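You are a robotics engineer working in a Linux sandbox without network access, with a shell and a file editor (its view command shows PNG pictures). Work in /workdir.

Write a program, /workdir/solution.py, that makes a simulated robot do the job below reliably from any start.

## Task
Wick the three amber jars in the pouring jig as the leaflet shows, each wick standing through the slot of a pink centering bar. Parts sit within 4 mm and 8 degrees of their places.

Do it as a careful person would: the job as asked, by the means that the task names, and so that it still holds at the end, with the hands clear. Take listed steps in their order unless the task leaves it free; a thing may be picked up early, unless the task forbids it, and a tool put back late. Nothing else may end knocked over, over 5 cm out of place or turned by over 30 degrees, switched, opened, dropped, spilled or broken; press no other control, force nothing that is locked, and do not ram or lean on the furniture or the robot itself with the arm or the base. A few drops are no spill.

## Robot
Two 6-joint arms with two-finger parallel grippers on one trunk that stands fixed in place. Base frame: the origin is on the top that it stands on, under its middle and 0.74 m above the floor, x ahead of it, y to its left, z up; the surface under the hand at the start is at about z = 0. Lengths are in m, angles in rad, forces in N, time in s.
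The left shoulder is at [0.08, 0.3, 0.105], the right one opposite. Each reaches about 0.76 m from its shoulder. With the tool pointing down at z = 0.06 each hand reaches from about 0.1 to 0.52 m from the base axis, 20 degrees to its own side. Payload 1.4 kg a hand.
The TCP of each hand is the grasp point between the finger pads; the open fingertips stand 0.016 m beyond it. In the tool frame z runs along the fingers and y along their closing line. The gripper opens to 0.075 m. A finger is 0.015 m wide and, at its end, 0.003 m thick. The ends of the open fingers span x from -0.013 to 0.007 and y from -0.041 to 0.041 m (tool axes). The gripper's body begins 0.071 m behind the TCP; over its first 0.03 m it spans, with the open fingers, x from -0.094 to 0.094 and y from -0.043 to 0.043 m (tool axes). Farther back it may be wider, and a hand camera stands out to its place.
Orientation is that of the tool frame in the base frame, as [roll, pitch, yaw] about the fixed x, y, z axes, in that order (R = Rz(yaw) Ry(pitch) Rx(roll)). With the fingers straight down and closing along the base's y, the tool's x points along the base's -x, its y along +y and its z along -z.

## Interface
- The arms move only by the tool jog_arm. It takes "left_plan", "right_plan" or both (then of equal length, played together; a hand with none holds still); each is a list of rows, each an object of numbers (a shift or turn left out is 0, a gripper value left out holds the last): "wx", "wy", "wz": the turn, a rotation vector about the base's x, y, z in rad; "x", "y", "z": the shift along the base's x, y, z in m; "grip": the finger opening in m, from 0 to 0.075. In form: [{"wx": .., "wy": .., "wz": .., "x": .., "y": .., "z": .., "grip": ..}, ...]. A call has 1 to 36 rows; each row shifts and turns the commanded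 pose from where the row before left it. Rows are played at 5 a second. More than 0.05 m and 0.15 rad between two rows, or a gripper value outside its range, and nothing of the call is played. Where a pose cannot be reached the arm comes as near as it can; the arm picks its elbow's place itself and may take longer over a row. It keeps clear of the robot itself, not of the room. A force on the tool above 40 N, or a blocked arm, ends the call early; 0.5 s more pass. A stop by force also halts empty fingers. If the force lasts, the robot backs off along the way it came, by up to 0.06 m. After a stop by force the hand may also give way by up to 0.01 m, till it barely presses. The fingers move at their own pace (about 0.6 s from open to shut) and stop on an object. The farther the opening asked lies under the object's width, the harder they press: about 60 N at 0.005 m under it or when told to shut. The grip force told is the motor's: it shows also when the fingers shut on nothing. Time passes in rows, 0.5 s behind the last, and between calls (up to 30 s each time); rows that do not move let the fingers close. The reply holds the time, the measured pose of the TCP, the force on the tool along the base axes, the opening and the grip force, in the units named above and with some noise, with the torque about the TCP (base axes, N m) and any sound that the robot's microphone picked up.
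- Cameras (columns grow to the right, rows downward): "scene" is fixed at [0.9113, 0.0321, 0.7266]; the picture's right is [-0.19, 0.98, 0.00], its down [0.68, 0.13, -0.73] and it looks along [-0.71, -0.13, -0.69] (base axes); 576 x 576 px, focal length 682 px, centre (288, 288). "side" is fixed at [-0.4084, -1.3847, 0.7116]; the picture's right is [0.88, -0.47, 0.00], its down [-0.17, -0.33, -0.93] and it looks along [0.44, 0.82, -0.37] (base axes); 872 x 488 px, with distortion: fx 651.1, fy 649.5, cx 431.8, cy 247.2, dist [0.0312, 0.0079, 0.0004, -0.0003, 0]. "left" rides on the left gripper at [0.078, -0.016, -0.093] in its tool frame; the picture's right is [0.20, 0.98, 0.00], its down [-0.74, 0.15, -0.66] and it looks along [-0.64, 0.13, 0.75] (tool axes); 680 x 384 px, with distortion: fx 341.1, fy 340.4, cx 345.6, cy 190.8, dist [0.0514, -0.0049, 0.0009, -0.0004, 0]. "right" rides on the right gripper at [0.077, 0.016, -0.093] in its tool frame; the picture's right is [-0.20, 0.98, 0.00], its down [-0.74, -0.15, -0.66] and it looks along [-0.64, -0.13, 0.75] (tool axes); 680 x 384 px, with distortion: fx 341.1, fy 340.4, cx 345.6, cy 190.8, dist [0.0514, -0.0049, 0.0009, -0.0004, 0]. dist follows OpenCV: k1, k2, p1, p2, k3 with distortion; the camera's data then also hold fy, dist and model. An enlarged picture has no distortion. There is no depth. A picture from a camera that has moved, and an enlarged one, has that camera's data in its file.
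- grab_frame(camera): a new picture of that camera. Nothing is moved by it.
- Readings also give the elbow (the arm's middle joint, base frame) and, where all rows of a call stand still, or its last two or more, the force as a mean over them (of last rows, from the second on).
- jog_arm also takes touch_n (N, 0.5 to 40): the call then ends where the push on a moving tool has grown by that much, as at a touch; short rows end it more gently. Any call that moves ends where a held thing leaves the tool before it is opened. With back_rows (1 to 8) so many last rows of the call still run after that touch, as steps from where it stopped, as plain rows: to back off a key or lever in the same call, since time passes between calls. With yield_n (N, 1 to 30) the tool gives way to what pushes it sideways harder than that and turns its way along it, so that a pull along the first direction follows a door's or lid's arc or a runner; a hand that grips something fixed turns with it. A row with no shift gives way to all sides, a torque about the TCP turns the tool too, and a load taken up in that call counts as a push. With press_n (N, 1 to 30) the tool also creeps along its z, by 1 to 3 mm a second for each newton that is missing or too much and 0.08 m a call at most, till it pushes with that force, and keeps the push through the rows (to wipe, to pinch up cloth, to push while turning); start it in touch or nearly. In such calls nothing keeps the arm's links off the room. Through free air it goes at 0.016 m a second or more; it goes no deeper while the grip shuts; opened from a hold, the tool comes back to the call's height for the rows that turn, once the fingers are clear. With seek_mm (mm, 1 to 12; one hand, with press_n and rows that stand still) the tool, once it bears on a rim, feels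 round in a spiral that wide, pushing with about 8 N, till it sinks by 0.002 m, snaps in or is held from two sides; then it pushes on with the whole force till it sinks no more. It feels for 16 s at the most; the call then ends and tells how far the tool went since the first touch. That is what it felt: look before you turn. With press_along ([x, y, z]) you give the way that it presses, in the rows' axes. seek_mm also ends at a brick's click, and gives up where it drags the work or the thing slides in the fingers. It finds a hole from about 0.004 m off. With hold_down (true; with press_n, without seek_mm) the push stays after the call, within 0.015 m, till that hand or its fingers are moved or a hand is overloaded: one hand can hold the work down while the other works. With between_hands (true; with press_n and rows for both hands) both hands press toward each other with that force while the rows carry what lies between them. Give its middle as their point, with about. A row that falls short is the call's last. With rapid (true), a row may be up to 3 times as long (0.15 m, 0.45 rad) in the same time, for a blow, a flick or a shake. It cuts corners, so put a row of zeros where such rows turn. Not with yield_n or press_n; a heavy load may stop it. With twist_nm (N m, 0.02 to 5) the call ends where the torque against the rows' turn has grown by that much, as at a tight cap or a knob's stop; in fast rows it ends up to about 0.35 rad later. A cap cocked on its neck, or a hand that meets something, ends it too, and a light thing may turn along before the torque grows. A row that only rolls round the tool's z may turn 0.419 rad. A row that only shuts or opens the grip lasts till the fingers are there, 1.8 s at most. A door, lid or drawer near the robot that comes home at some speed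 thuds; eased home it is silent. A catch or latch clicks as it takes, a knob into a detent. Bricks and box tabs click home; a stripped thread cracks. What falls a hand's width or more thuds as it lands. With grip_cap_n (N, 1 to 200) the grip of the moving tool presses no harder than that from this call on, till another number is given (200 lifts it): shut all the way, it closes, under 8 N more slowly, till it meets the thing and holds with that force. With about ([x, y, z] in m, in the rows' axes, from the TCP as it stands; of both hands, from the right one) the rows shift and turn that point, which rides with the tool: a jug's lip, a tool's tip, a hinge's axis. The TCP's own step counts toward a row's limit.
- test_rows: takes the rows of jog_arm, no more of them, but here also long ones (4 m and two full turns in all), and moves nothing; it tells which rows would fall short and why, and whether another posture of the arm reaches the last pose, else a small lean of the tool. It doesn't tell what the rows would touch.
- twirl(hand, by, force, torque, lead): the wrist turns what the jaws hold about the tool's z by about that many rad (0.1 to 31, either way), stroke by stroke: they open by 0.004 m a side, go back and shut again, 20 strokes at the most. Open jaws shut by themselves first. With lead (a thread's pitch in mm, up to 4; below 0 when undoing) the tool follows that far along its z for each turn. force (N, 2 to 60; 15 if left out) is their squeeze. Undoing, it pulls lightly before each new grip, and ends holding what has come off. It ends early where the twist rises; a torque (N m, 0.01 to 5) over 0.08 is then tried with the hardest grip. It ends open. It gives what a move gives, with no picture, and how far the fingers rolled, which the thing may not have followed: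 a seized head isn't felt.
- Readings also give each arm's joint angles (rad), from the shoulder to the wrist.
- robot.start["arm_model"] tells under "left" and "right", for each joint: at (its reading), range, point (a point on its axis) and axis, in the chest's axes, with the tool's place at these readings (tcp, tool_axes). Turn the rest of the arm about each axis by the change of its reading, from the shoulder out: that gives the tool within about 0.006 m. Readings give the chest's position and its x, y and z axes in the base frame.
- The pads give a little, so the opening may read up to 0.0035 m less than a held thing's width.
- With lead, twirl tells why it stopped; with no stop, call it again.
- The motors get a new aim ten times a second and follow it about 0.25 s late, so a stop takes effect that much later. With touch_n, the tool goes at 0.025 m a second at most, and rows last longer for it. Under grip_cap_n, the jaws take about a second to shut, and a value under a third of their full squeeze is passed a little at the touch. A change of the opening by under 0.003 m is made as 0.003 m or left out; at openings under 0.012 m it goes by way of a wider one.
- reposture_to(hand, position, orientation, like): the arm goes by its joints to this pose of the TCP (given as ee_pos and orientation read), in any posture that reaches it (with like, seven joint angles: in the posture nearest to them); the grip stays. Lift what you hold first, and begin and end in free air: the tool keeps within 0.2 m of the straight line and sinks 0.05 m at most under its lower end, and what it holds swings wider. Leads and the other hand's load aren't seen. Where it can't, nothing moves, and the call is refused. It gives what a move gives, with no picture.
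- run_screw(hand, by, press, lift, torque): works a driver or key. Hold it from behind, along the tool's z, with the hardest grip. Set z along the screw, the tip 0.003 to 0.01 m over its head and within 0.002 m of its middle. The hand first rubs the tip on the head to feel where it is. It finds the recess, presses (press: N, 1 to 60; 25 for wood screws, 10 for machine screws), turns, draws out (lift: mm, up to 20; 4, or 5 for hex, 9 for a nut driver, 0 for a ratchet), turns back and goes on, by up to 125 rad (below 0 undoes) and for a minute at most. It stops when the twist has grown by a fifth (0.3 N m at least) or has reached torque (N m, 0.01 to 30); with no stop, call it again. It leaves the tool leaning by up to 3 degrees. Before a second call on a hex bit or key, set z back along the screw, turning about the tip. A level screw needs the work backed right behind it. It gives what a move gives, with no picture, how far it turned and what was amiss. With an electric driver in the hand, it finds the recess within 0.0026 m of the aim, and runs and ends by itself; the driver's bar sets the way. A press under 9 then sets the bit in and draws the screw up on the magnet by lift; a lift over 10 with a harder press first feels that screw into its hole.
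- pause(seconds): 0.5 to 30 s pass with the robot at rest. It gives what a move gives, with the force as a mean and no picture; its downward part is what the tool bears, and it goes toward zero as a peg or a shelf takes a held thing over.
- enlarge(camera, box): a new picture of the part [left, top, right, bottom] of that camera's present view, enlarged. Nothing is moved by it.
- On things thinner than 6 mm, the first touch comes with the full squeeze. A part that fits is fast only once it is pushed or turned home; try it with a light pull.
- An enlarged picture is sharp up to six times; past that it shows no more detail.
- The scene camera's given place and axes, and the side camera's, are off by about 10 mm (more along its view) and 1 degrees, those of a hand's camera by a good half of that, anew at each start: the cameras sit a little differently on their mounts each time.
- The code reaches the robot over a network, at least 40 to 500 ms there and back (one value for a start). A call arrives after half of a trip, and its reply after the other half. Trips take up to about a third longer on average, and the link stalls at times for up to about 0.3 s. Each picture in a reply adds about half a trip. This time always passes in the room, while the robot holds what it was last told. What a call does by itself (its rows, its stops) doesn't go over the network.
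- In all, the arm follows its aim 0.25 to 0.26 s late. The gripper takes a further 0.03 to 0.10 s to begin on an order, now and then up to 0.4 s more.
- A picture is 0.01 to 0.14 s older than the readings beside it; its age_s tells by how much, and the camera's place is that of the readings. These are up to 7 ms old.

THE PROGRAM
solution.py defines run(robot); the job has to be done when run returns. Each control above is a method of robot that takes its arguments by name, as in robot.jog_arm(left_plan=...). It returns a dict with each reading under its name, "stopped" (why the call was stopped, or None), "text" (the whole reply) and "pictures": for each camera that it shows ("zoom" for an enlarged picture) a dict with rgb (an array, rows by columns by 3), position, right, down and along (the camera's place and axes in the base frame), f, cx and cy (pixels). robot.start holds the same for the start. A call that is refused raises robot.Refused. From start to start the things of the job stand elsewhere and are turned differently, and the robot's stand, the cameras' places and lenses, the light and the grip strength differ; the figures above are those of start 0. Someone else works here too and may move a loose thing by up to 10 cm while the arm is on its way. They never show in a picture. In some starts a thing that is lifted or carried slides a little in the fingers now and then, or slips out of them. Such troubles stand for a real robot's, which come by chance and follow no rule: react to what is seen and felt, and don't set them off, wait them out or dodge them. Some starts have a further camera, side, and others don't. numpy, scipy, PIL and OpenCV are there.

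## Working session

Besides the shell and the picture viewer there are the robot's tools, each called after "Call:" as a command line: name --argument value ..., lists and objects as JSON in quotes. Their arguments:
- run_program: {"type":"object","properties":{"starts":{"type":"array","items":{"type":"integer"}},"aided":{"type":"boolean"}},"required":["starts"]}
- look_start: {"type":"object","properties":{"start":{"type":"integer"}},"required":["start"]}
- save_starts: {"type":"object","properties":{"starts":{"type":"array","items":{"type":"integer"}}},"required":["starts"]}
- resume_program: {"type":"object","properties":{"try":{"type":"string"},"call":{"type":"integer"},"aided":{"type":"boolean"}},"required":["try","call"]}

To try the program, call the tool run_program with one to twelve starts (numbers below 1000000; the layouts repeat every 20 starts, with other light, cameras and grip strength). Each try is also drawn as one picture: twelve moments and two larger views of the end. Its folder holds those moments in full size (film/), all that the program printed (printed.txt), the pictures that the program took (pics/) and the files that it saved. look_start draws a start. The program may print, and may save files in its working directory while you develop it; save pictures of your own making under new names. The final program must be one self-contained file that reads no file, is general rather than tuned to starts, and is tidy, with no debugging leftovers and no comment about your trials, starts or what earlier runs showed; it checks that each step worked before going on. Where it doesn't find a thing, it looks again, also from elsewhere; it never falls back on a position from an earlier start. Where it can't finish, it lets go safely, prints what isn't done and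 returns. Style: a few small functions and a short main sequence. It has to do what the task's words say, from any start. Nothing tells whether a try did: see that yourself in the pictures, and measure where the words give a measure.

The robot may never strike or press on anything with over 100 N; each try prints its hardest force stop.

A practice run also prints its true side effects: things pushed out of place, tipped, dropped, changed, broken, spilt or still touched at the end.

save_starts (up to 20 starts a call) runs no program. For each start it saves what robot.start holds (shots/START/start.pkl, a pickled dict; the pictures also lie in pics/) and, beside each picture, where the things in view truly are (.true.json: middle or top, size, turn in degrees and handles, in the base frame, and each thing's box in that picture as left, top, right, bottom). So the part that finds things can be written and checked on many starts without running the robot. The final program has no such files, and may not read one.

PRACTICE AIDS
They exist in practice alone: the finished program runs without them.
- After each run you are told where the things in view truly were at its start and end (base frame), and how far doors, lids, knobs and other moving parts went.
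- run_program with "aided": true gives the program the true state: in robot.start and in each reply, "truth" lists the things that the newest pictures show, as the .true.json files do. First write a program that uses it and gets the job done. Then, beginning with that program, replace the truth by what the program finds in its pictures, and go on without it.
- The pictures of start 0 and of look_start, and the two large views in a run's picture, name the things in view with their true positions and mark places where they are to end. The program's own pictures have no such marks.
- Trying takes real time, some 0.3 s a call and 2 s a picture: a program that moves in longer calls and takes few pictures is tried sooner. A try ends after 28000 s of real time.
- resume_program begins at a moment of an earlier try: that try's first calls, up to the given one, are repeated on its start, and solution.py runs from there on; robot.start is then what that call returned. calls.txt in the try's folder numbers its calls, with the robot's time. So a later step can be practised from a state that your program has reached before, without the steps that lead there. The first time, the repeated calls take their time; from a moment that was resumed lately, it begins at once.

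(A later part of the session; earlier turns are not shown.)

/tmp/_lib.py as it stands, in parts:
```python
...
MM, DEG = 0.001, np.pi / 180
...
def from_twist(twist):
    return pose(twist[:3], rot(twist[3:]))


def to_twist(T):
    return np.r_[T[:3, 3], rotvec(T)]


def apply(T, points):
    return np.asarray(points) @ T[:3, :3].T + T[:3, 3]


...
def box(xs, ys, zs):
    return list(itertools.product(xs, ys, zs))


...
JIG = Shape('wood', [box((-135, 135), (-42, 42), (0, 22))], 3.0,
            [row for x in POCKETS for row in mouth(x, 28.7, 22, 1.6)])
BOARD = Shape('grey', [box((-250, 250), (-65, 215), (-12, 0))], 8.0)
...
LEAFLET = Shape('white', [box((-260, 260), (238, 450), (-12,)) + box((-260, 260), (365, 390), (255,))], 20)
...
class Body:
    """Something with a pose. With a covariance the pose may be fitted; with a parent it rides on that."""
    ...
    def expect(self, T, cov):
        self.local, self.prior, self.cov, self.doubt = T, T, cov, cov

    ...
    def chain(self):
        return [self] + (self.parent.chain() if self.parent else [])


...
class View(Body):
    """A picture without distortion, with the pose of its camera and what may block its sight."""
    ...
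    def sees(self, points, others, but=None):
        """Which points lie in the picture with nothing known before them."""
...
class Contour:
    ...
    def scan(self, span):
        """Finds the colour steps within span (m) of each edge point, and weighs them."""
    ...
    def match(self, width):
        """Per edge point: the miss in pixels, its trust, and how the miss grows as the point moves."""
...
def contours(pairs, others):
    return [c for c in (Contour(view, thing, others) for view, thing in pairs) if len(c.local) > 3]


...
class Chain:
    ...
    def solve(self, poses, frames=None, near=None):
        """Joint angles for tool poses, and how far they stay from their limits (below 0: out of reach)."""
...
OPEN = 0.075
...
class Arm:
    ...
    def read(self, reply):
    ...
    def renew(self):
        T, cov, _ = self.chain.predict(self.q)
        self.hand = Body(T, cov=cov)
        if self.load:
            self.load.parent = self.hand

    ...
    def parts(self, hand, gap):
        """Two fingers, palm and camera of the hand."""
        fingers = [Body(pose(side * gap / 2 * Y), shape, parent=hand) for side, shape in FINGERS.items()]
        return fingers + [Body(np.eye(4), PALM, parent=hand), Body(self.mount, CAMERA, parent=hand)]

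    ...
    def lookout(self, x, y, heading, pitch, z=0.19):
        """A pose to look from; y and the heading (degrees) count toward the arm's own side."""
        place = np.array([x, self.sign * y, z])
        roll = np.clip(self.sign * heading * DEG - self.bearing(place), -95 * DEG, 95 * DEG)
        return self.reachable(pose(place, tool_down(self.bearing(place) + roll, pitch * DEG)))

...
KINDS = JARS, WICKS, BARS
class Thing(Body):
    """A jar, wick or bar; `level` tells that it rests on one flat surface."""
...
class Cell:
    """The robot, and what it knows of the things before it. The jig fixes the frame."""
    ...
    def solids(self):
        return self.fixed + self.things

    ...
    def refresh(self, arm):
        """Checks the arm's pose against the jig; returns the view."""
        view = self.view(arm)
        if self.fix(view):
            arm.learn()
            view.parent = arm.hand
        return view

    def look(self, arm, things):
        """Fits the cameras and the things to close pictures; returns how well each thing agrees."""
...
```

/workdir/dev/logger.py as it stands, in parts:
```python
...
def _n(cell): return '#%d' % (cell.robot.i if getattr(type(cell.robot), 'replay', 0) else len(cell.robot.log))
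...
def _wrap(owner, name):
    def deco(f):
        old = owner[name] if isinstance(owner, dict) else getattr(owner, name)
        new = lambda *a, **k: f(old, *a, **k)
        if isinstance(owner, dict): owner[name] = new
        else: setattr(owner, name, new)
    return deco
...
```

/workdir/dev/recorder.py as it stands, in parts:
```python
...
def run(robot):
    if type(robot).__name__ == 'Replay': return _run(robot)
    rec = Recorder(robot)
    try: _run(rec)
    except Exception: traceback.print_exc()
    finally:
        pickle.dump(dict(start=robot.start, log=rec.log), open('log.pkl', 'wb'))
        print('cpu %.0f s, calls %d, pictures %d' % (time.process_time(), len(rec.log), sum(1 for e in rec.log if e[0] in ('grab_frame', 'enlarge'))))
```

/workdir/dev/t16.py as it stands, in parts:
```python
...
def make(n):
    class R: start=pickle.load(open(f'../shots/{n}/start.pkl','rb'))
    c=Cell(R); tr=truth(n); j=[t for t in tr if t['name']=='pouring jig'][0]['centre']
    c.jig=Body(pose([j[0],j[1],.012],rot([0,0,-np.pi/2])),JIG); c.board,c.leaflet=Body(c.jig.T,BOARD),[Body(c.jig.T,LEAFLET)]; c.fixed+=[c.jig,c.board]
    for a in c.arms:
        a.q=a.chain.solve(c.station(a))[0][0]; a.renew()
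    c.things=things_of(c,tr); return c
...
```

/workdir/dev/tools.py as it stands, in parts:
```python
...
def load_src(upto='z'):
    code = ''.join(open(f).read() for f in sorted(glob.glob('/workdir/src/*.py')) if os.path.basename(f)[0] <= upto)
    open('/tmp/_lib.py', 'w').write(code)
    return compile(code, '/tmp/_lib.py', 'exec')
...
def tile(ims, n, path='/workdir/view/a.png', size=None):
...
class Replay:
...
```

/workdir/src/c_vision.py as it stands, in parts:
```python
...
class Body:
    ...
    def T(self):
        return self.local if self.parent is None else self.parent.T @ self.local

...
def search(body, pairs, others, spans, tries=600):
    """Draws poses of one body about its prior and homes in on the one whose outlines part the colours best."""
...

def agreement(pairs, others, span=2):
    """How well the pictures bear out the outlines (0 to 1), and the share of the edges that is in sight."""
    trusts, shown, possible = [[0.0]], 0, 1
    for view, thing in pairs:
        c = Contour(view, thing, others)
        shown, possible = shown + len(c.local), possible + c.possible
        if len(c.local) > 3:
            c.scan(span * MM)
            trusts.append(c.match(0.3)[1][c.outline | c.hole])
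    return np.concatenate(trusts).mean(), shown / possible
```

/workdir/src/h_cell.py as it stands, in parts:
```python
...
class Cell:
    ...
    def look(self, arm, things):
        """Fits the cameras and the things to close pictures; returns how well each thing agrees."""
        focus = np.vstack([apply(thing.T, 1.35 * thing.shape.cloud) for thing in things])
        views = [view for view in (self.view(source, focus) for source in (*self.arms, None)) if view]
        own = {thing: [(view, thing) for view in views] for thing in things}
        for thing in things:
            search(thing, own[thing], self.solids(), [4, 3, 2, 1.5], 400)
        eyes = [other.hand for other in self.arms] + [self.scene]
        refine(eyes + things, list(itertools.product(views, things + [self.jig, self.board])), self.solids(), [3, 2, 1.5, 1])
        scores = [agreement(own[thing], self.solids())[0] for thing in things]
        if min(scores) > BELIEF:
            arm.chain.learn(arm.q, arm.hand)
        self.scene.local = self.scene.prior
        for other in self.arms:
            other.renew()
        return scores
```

```bash
cd /workdir; cat runs/009_start2/dbg.txt; echo; cat runs/009_start6/dbg.txt
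```

```text
#3   grip 30.0 -> 30.2 [0.0 1.0 0.6|0.3 -0.4 0.0]
#5   grip 75.0 -> 74.9 [-1.0 -1.2 0.2|0.1 -0.1 0.3]
#7   grip 30.0 -> 30.4 [-1.0 0.5 0.7|-0.3 -0.2 -0.3]
#9   grip 75.0 -> 74.9 [0.0 0.3 0.3|0.1 0.0 -0.1]
#13   fix True [-8.8 -18.1 8.2|-3.3 1.3 -0.1]
#15   fix True [-5.6 -0.3 -2.7|-0.4 0.1 0.1]
#17   fix False [0.0 0.0 0.0|0.0 -0.0 0.0]
#19   fix True [1.8 0.0 -5.2|-0.4 -0.4 -0.1]
#21   fix True [9.2 -37.9 0.1|2.3 2.3 1.2]
#23   fix True [-5.0 -1.1 1.2|-0.0 -0.2 -0.0]
#25   fix True [-0.1 0.7 -1.2|-0.3 -0.2 -0.0]
#27   fix True [-0.0 -0.6 -1.2|0.2 0.0 -0.0]
#28 FIND jar 0 -> 3 err(0.1 0.7 0.2 t1/0 z42) err(0.4 0.2 0.5 t1/0 z42) err(0.8 0.4 0.9 t0/0 z42)
#28 FIND wick 0 -> 3 err(0.3 0.3 0.1 y-3 t0/0 z58) err(0.4 0.3 -0.5 y-0 t0/0 z58) err(0.3 0.2 -0.3 y0 t0/0 z58)
#28 FIND bar 0 -> 3 err(0.3 -0.1 -0.2 y0 t1/0 z20) err(-0.1 -0.2 -0.1 y0 t1/0 z20) err(-0.1 -0.2 -0.1 y-0 t1/0 z8)
#28 PLAN left jar [282. 150.  42.] -> [277.  38.  49.]  g1 cost 0.6
#29   grip 75.0 -> 74.9 [0.1 -0.0 0.1|-0.1 0.0 -0.1]
#31   fix True [-0.7 -0.2 0.5|0.2 -0.2 -0.1]
#31   look hand [0.1 0.0 -0.3|-0.0 0.1 -0.0] | jar 0.58 err(-0.1 0.4 0.6 t0/0 z42) d[-0.4 -0.2 0.5|-0.0 0.1 0.0]
#34 #39   settle [0.3 0.2 0.1|-0.0 -0.0 -0.0]
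#39   look hand [0.4 -0.5 -0.1|-0.0 0.1 0.1] | jar 0.58 err(-0.3 0.6 0.9 t0/0 z42) d[-0.0 0.3 0.2|-0.4 -0.1 0.0]
#42 #42   settle [0.1 -0.5 0.3|-0.1 0.4 0.0]
#42 #47   advance short 0.2 [-0.1 -0.6 -0.2|0.1 0.0 0.1]
#48   grip 0.0 -> 55.1 [0.5 0.6 0.4|-0.0 0.2 -0.1]
#50   fix True [-0.2 -0.1 0.6|-0.0 -0.1 0.1]
#50   look hand [0.0 -0.0 -0.0|-0.0 -0.0 0.0] | jar 0.34 err(0.0 -1.1 -1.0 t11/1 z76) held[4.2 -0.2 0.8|0.1 -10.6 -0.0]
#53 #54   settle [-0.5 0.1 -0.3|-0.1 -0.3 0.0]
#54   look hand [-1.3 0.4 -0.1|-0.1 -0.2 0.0] | jar 0.42 err(-0.9 0.2 0.1 t4/9 z74) held[4.4 0.3 -0.1|1.0 -6.6 0.0]
#57 #60   settle [0.2 -0.0 -0.4|-0.3 -0.1 -0.1]
#60   look hand [0.6 0.3 0.5|-0.0 0.1 -0.1] | jar 0.44 err(-0.2 -0.2 0.0 t3/6 z73) held[3.7 0.2 -0.3|0.6 -4.2 0.0]
#63 #66   settle [0.1 0.5 0.3|0.1 0.0 -0.0]
#66 #71   advance short 0.3 [0.1 1.3 -0.2|-0.0 -0.2 -0.1]
#72   grip 67.0 -> 67.1 [0.4 -0.2 0.2|0.1 0.0 0.0]
#74   look hand [-0.1 0.4 0.0|-0.0 0.0 0.0] | jar 0.68 err(-0.2 -0.3 0.1 t1/0 z48) d[-0.6 -0.9 -1.1|0.0 0.5 0.0]
#79   fix False [-0.0 0.0 0.0|-0.0 0.0 -0.0]
#79 PLAN left jar [388.  91.  42.] -> [278. -50.  49.]  g1 cost 1.0
#80   grip 75.0 -> 74.9 [-0.5 -1.1 0.4|-0.0 -0.3 -0.0]
#82   fix False [0.0 -0.0 0.0|-0.0 0.0 -0.0]
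#82   look hand [0.0 -0.0 0.0|-0.0 0.0 -0.0] | jar 0.03 FAR(394 126 43) d[5.3 1.5 0.7|-0.2 -0.3 0.0]
TROUBLE the jar is not where it was

#3   grip 30.0 -> 30.4 [-0.2 -0.4 -0.5|-0.2 -0.1 0.1]
#5   grip 75.0 -> 74.9 [-0.7 -0.3 0.9|0.2 0.1 0.2]
#7   grip 30.0 -> 29.6 [-0.3 -0.4 0.3|-0.1 -0.0 -0.2]
#9   grip 75.0 -> 74.9 [-0.4 0.3 0.4|-0.2 -0.1 -0.5]
#13   fix True [-4.7 9.7 3.9|-1.1 1.1 -0.1]
#15   fix True [-3.6 0.7 -1.2|-0.2 0.1 0.1]
#17   fix False [-0.0 0.0 0.0|-0.0 0.0 -0.0]
#19   fix True [-0.7 1.1 -4.4|-0.5 -0.4 0.2]
#21   fix True [-6.8 -11.6 3.8|2.4 2.9 -0.7]
#23   fix True [-4.9 0.8 -3.4|0.4 0.1 -0.2]
#25   fix False [0.0 0.0 0.0|-0.0 -0.0 0.0]
#27   fix True [-3.2 2.2 -2.0|1.0 -0.5 -0.2]
#28 FIND jar 0 -> 3 err(0.6 -0.5 0.5 t1/0 z42) err(0.5 1.0 0.5 t1/0 z42) err(0.2 1.1 0.2 t1/0 z30)
#28 FIND wick 0 -> 3 err(0.6 -0.5 0.4 y1 t0/0 z58) err(0.5 -0.5 -0.0 y1 t0/0 z58) err(0.2 0.0 0.2 y1 t0/0 z58)
#28 FIND bar 0 -> 3 err(0.8 -0.9 -0.6 y0 t1/0 z20) err(4.6 -3.3 -3.4 y-2 t19/21 z17) err(-6.3 -12.7 -9.1 y37 t26/19 z15)
#28 PLAN left jar [306. 214.  30.] -> [235.  21.  49.]  g1 cost 0.5
#29   grip 75.0 -> 74.9 [-1.0 1.0 -0.5|0.0 -0.0 0.3]
#31   fix True [-1.0 -0.2 0.1|0.1 0.0 -0.0]
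#31   look hand [0.0 -0.0 -0.0|-0.0 0.0 -0.0] | jar 0.06 FAR(307 218 30) d[-9.8 -0.7 0.2|-0.1 -0.1 -0.0]
TROUBLE the jar is not where it was
```

```bash
cd /workdir; cat >> dev/logger.py <<'E'
_SNAPS = []
def _snap(cell, what, arm, things=()):
    gi = lambda t: None if t.grasp is None else (t.kind.grasps + t.kind.turners).index(t.grasp)
    _SNAPS.append(dict(n=int(_n(cell)[1:]), what=what, arm=cell.arms.index(arm), focus=[cell.things.index(t) for t in things],
        arms=[dict(q=a.q, gap=a.gap, errors=a.chain.errors, cov=a.chain.cov, mount=a.mount, reading=a.reading) for a in cell.arms],
        things=[dict(kind=KINDS.index(t.kind), local=t.local, prior=t.prior, cov=t.cov, level=t.level, grasp=gi(t),
                     held=[i for i, a in enumerate(cell.arms) if a.load is t]) for t in cell.things],
        jig=cell.jig.T, scene=(cell.scene.prior, cell.scene.cov), truejig=getattr(cell, '_jig', None)))
@_wrap(Cell, 'look')
def _(old, cell, arm, things, *a, **k):
    _snap(cell, 'look', arm, things); return old(cell, arm, things, *a, **k)
@_wrap(Cell, 'refresh')
def _(old, cell, arm):
    _snap(cell, 'refresh', arm); return old(cell, arm)
E
sed -i "s/pickle.dump(dict(start=robot.start, log=rec.log)/pickle.dump(dict(start=robot.start, log=rec.log, snaps=globals().get('_SNAPS'))/" dev/recorder.py
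cat > dev/snap.py <<'E'
"""Rebuilds the program's state at a look of an earlier run, with today's code."""
from tools import *
exec(load_src('k')); ECHO=True
exec(open('/workdir/dev/logger.py').read().split('_SNAPS = []')[0])
class Missing(Exception): pass
class Still:
    replay=True
    def __init__(s,R,n):
        s.start,s.R,s.i,s.truth=R.start,R,n,None; s.group=[]
        while n<len(R.log) and R.log[n][0] in('grab_frame','enlarge'):
            key=(R.log[n][0],R.log[n][1]['camera'])
            if key in [g[0] for g in s.group]: break
            s.group.append((key,n)); n+=1
        seen={}
        for _,k in s.group:
            for t in R.log[k][2].get('truth') or []: seen[t['name'],tuple(t['centre'])]=t
        s.truth=list(seen.values())
    def get(s,name,camera):
        for key,k in s.group:
            if key==(name,camera):
                r=dict(s.R.log[k][2]); r['pictures']={c:dict(p,rgb=cv2.imread(s.R.files[k])[:,:,::-1]) for c,p in r['pictures'].items()}; return r
        raise Missing
    def grab_frame(s,camera): return s.get('grab_frame',camera)
    def enlarge(s,camera,box): return s.get('enlarge',camera)
VIEWS=[]
@_wrap(Cell,'view')
def _(old,cell,*a,**k):
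    try: v=old(cell,*a,**k)
    except Missing: return None
    if v: VIEWS.append(v)
    return v
def load(run):
    R=Replay(run); R.snaps=pickle.load(open(glob.glob(f'/workdir/runs/{run}*')[0]+'/log.pkl','rb'))['snaps']; return R
def rebuild(R,s):
    c=Cell(Still(R,s['n'])); VIEWS.clear()
    c.jig=Body(s['jig'],JIG); c.board,c.leaflet=Body(c.jig.T,BOARD),[Body(c.jig.T,LEAFLET)]; c.fixed+=[c.jig,c.board]; c.scene.expect(*s['scene'])
    if s['truejig'] is not None: c._jig=s['truejig']
    for a,d in zip(c.arms,s['arms']):
        a.q,a.gap,a.mount,a.reading=d['q'],d['gap'],d['mount'],d['reading']; a.chain.errors,a.chain.cov=d['errors'],d['cov']; a.renew()
    for d in s['things']:
        k=KINDS[d['kind']]; t=Thing(k,d['local'],d['level']); t.expect(d['prior'],d['cov']); t.local=d['local']
        t.grasp=None if d['grasp'] is None else (k.grasps+k.turners)[d['grasp']]
        for i in d['held']: c.arms[i].load=t; t.parent=c.arms[i].hand
        c.things.append(t)
    return c,c.arms[s['arm']],[c.things[i] for i in s['focus']]
def show(c,things,k=1):
    out=[]
    for v in VIEWS:
        im=np.ascontiguousarray((np.clip(v.rgb,0,1)**0.8*255).astype(np.uint8)[:,:,::-1])
        for ct in contours([(v,t) for t in things+[c.jig,c.board]],c.solids()):
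            ct.scan(0.002); tr=ct.match(0.3)[1]
            for p,o,w in zip(ct.pixels,ct.outline,tr):
                q=np.round(p*16).astype(int); cv2.circle(im,(int(q[0]),int(q[1])),20,((0,255,0) if o else (255,255,0)) if w>0.2 else (255,0,0),-1,cv2.LINE_AA,4)
        out.append(im)
    return out
if __name__=='__main__':
    R=load(sys.argv[1]); ims=[]
    for n in map(int,sys.argv[2:]):
        s=[s for s in R.snaps if s['n']==n][0]; c,arm,things=rebuild(R,s)
        if s['what']=='look': c.look(arm,things)
        else: c.refresh(arm)
        ims+=show(c,things)
    tile(ims,min(3,len(ims)),size=(600,400))
E
cat > dev/resnap.py <<'E'
from tools import *
exec(load_src('k')); ECHO=False; os.chdir('/tmp')
exec(open('/workdir/dev/logger.py').read())
R=Replay(sys.argv[1])
try: run(R)
except (Trouble,Replay.End): pass
f=glob.glob(f'/workdir/runs/{sys.argv[1]}*')[0]+'/log.pkl'; L=pickle.load(open(f,'rb')); L['snaps']=_SNAPS; pickle.dump(L,open(f,'wb')); print([(s['n'],s['what']) for s in _SNAPS])
E
cd dev; export OMP_NUM_THREADS=1; python3 resnap.py 009_start2 && python3 snap.py 009_start2 50 60 78
```

```text
[(30, 'refresh'), (31, 'look'), (39, 'look'), (49, 'refresh'), (50, 'look'), (54, 'look'), (60, 'look'), (74, 'look'), (78, 'refresh'), (81, 'refresh'), (82, 'look')]
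#50   look hand [0.0 -0.0 -0.0|-0.0 -0.0 0.0] | jar 0.34 err(0.0 -1.1 -1.0 t11/1 z76) held[4.2 -0.2 0.8|0.1 -10.6 -0.0]
#60   look hand [0.6 0.3 0.5|-0.0 0.1 -0.1] | jar 0.44 err(-0.2 -0.2 0.0 t3/6 z73) held[3.7 0.2 -0.3|0.6 -4.2 0.0]
#78   fix False [-0.0 0.0 0.0|-0.0 0.0 -0.0]
```

View /workdir/view/a.png

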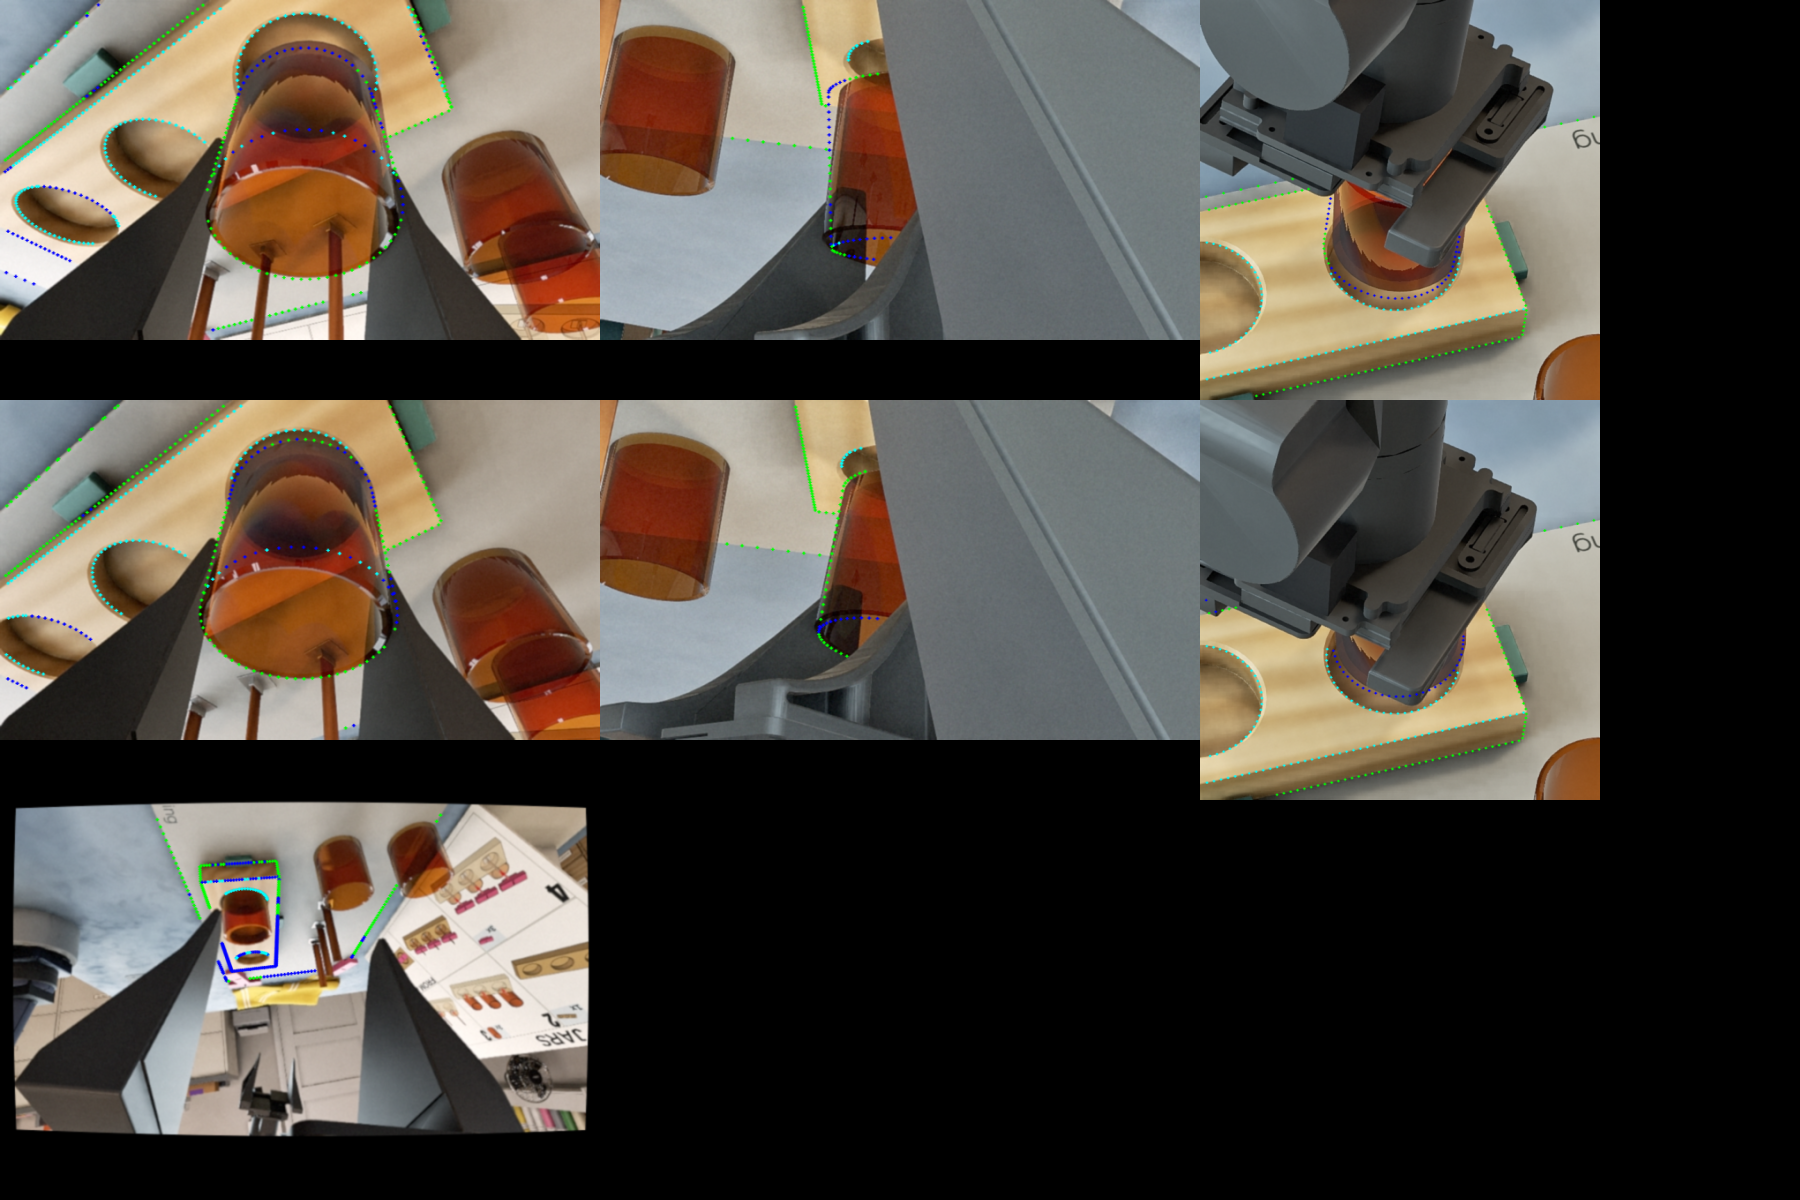

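```bash
cd /workdir; python3 - <<'E'
s=open('src/c_vision.py').read()
a=s.index('def agreement')
s=s[:a]+'''def seek(body, pairs, others, span, tries=1000):
    """Like search, but by the colour steps within span (mm) of all edges; colour alone misleads on glass."""
    rng, cov, tables, slopes = np.random.default_rng(0), body.cov, [], []
    for contour in contours(pairs, others):
        contour.scan(span * MM)
        _, _, points, gain = contour.match(1)
        R, origin = body.T[:3, :3], body.T[:3, 3]
        slopes.append(np.c_[gain @ R, np.cross(points - origin, gain) @ R] * 12 / contour.span[:, None])
        tables.append(np.max(contour.weight[:, None] * np.exp(-0.5 * (np.arange(-16, 17)[:, None] - (
            contour.found * 12 / contour.span[:, None])[:, None]) ** 2), 2))
    if tables:
        table, slope, best = np.vstack(tables), np.vstack(slopes), np.zeros((1, 6))
        for _ in range(5):
            twists = best[rng.integers(len(best), size=tries)] + rng.multivariate_normal(np.zeros(6), cov, tries, method='cholesky')
            off = twists + to_twist(inv(body.prior) @ body.local)
            scores = table[np.arange(len(table)), np.clip(twists @ slope.T + 16.5, 0, 32).astype(int)].mean(1)
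            best, cov = twists[np.argsort(0.003 * np.sum(off @ inv(body.cov) * off, 1) - scores)[:tries // 40]], cov / 5
        body.local = body.local @ from_twist(best[0])


'''+s[a:]
open('src/c_vision.py','w').write(s)
s=open('src/h_cell.py').read()
s=s.replace("search(thing, own[thing], self.solids(), [4, 3, 2, 1.5], 400)","seek(thing, own[thing], self.solids(), 8)")
open('src/h_cell.py','w').write(s)
E
cd dev; export OMP_NUM_THREADS=1; time python3 snap.py 009_start2 31 39 74 82 50 54 60;  python3 snap.py 009_start2 50 31 >/dev/null
```

```text
#31   look hand [0.1 0.0 -0.3|-0.0 0.1 -0.0] | jar 0.58 err(-0.1 0.4 0.6 t0/0 z42) d[-0.4 -0.2 0.4|0.0 0.1 0.0]
#39   look hand [0.4 -0.5 -0.1|-0.0 0.1 0.1] | jar 0.58 err(-0.3 0.6 0.9 t0/0 z42) d[-0.0 0.3 0.2|-0.4 -0.1 0.0]
#74   look hand [-0.1 0.4 0.0|-0.0 0.0 0.0] | jar 0.68 err(-0.2 -0.3 0.1 t1/0 z48) d[-0.6 -0.9 -1.1|0.0 0.5 0.0]
#82   look hand [0.0 -0.0 0.0|-0.0 0.0 -0.0] | jar 0.03 FAR(392 126 42) d[3.9 2.8 -0.1|-0.0 -0.3 -0.0]
#50   look hand [0.1 -0.0 -0.1|-0.0 0.0 0.0] | jar 0.51 err(-0.6 -0.3 0.3 t1/1 z76) held[1.4 0.0 -0.7|0.3 1.4 0.1]
#54   look hand [-1.2 0.4 -0.2|-0.1 -0.2 0.0] | jar 0.53 err(-0.5 -0.3 0.1 t9/9 z74) held[2.2 0.1 -0.1|0.2 -1.6 0.0]
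#60   look hand [0.6 0.3 0.5|-0.0 0.1 -0.1] | jar 0.51 err(0.2 -0.7 -0.1 t6/6 z73) held[1.9 0.1 -0.1|0.0 -0.5 0.1]
real	0m3.272s
user	0m3.169s
sys	0m0.189s
```

View /workdir/view/a.png

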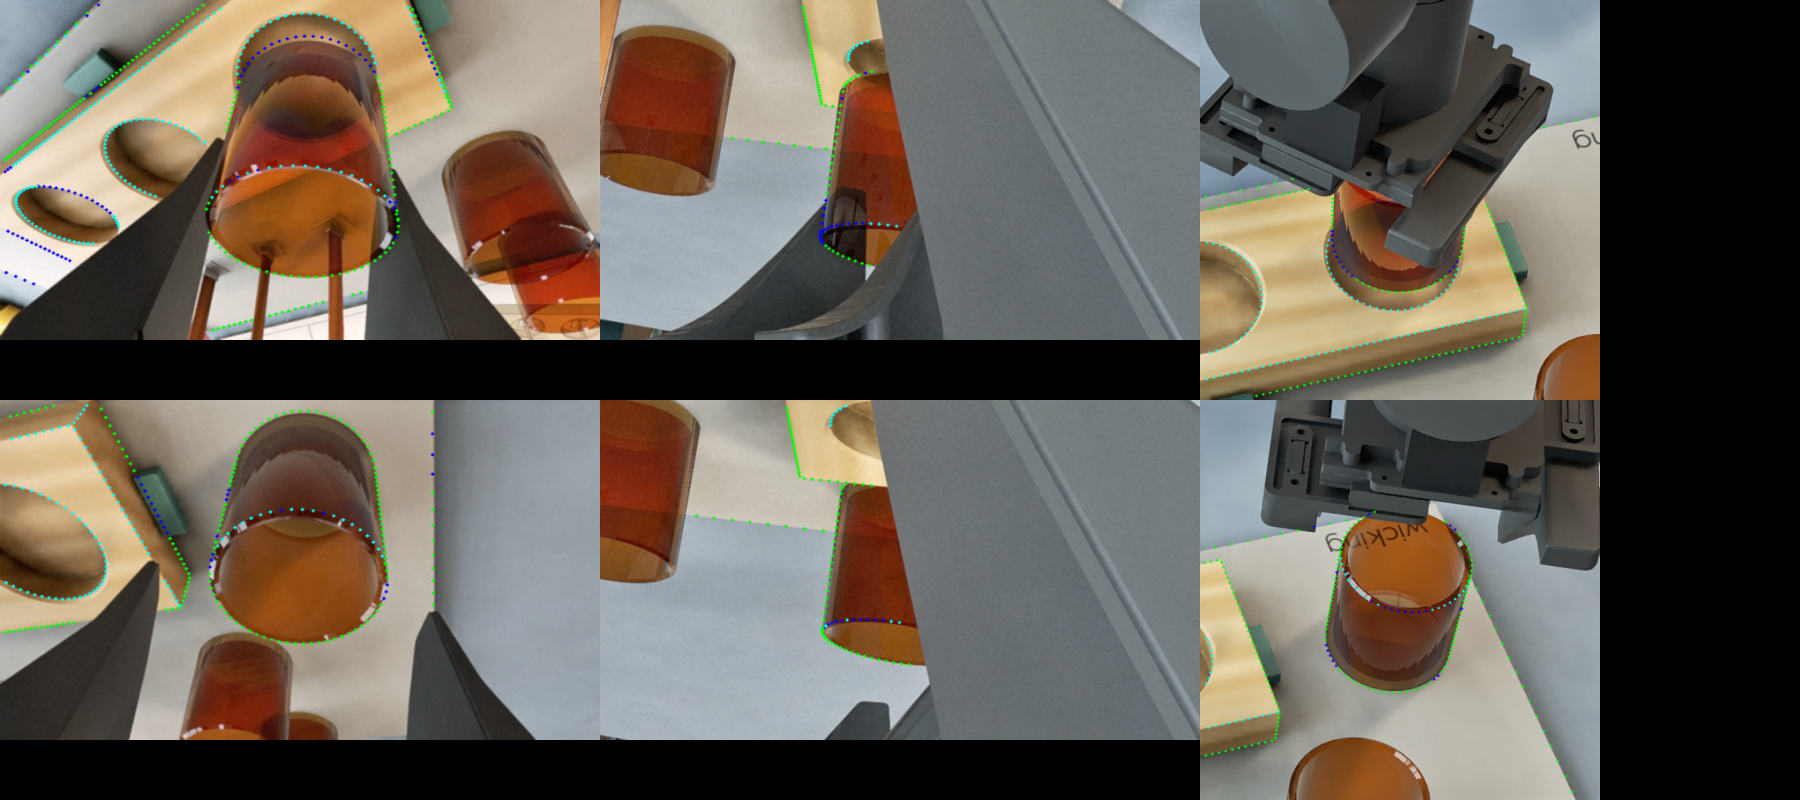

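```bash
cd /workdir/dev; export OMP_NUM_THREADS=1; cat > t18.py <<'E'
from t16 import *
c=make(0); res=[]
pts=np.array(box((-125,-88,-44,0,44,88,125),(-42,-25,0,25,42),(22,))+box((-110,-88,0,88,110),(-28,0,28),(50,80,110,140)))*MM
V={a:View(dict(a.lens),a.mount,parent=Body(np.eye(4))) for a in c.arms}
for dx,dy,h,p,z in itertools.product((-.03,0,.03,.06),(.27,.3),(-90,-100,-110,-120),(25,35,45),(.16,.18,.2)):
    sh=[];mg=[]
    for jx,jy in((.28,-.07),(.23,.08),(.23,-.12),(.28,.03)):
        c.jig.local[:2,3]=jx,jy
        for a in c.arms:
            T=a.lookout(jx+dx,a.sign*jy+dy,h,p,z); v=V[a]; v.parent.local=T; v.blockers=a.parts(Body(T),OPEN)[:3]
            sh.append(v.sees(apply(c.jig.T,pts),[]).mean()); mg.append(a.chain.solve(T)[1][0]/DEG)
    res.append((min(sh),np.mean(sh),min(mg),dx,dy,h,p,z))
for r in sorted(res,reverse=True)[:14]: print(np.array(r))
E
time python3 t18.py
```

```text
[  0.85   0.95 -18.17   0.     0.27 -90.    45.     0.18]
[   0.85    0.94  -18.17    0.      0.27 -100.     45.      0.18]
[   0.85    0.94  -18.17    0.      0.27 -110.     45.      0.18]
[   0.85    0.93  -18.17    0.      0.27 -120.     45.      0.18]
[  0.81   0.95 -22.72  -0.03   0.27 -90.    45.     0.18]
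[   0.81    0.94  -22.72   -0.03    0.27 -100.     45.      0.18]
[   0.81    0.92  -22.72   -0.03    0.27 -110.     45.      0.18]
[   0.81    0.92  -19.18    0.      0.3  -120.     45.      0.2 ]
[   0.81    0.91  -19.18    0.      0.3  -100.     45.      0.2 ]
[  0.81   0.9  -19.18   0.     0.3  -90.    45.     0.2 ]
[  0.81   0.9  -21.4    0.     0.27 -90.    45.     0.2 ]
[   0.8     0.91  -19.18    0.      0.3  -110.     45.      0.2 ]
[  0.79   0.97 -19.18  -0.03   0.27 -90.    45.     0.16]
[   0.79    0.97  -19.18   -0.03    0.27 -100.     45.      0.16]
real	0m14.369s
user	0m14.285s
sys	0m0.051s
```

```bash
cd /workdir/dev; export OMP_NUM_THREADS=1; sed -i 's/itertools.product((-.03,0,.03,.06),(.27,.3),(-90,-100,-110,-120),(25,35,45),(.16,.18,.2))/itertools.product((-.03,0,.03,.06,.09),(.24,.27,.3),(-70,-80,-90,-100,-110),(15,25,35),(.14,.16,.18,.2))/; s/for r in sorted(res,reverse=True)\[:14\]/print(c.arms[0].chain.limits\/DEG)\nfor r in sorted([r for r in res if r[2]>3],reverse=True)[:16]/' t18.py; time python3 t18.py
```

```text
[[-148.  173.]
 [ -88.  118.]
 [   2.  175.]
 [ -88.   88.]
 [   2.  178.]
 [-118.  118.]]
[  0.91   0.92   4.43   0.09   0.27 -70.    35.     0.18]
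[  0.91   0.91   4.43   0.09   0.24 -70.    35.     0.16]
[  0.88   0.94   5.73   0.09   0.27 -70.    35.     0.16]
[  0.88   0.9    5.23   0.09   0.27 -70.    35.     0.14]
[  0.88   0.89   5.27   0.09   0.24 -70.    35.     0.18]
[  0.86   0.9    4.78   0.09   0.27 -70.    35.     0.2 ]
[  0.86   0.88   4.64   0.09   0.24 -70.    25.     0.2 ]
[  0.86   0.87   6.32   0.09   0.24 -70.    35.     0.14]
[  0.85   0.88   4.91   0.09   0.24 -70.    25.     0.18]
[  0.83   0.94   4.16   0.09   0.3  -70.    35.     0.18]
[  0.83   0.84   4.4    0.06   0.24 -70.    35.     0.2 ]
[  0.83   0.84   4.12   0.06   0.24 -70.    35.     0.18]
[  0.82   0.9    4.28   0.09   0.27 -70.    25.     0.2 ]
[  0.82   0.83   4.16   0.09   0.24 -70.    25.     0.16]
[  0.81   0.86   5.54   0.09   0.27 -70.    25.     0.18]
[  0.8    0.92   4.91   0.09   0.3  -70.    35.     0.2 ]
real	0m43.392s
user	0m43.226s
sys	0m0.092s
```

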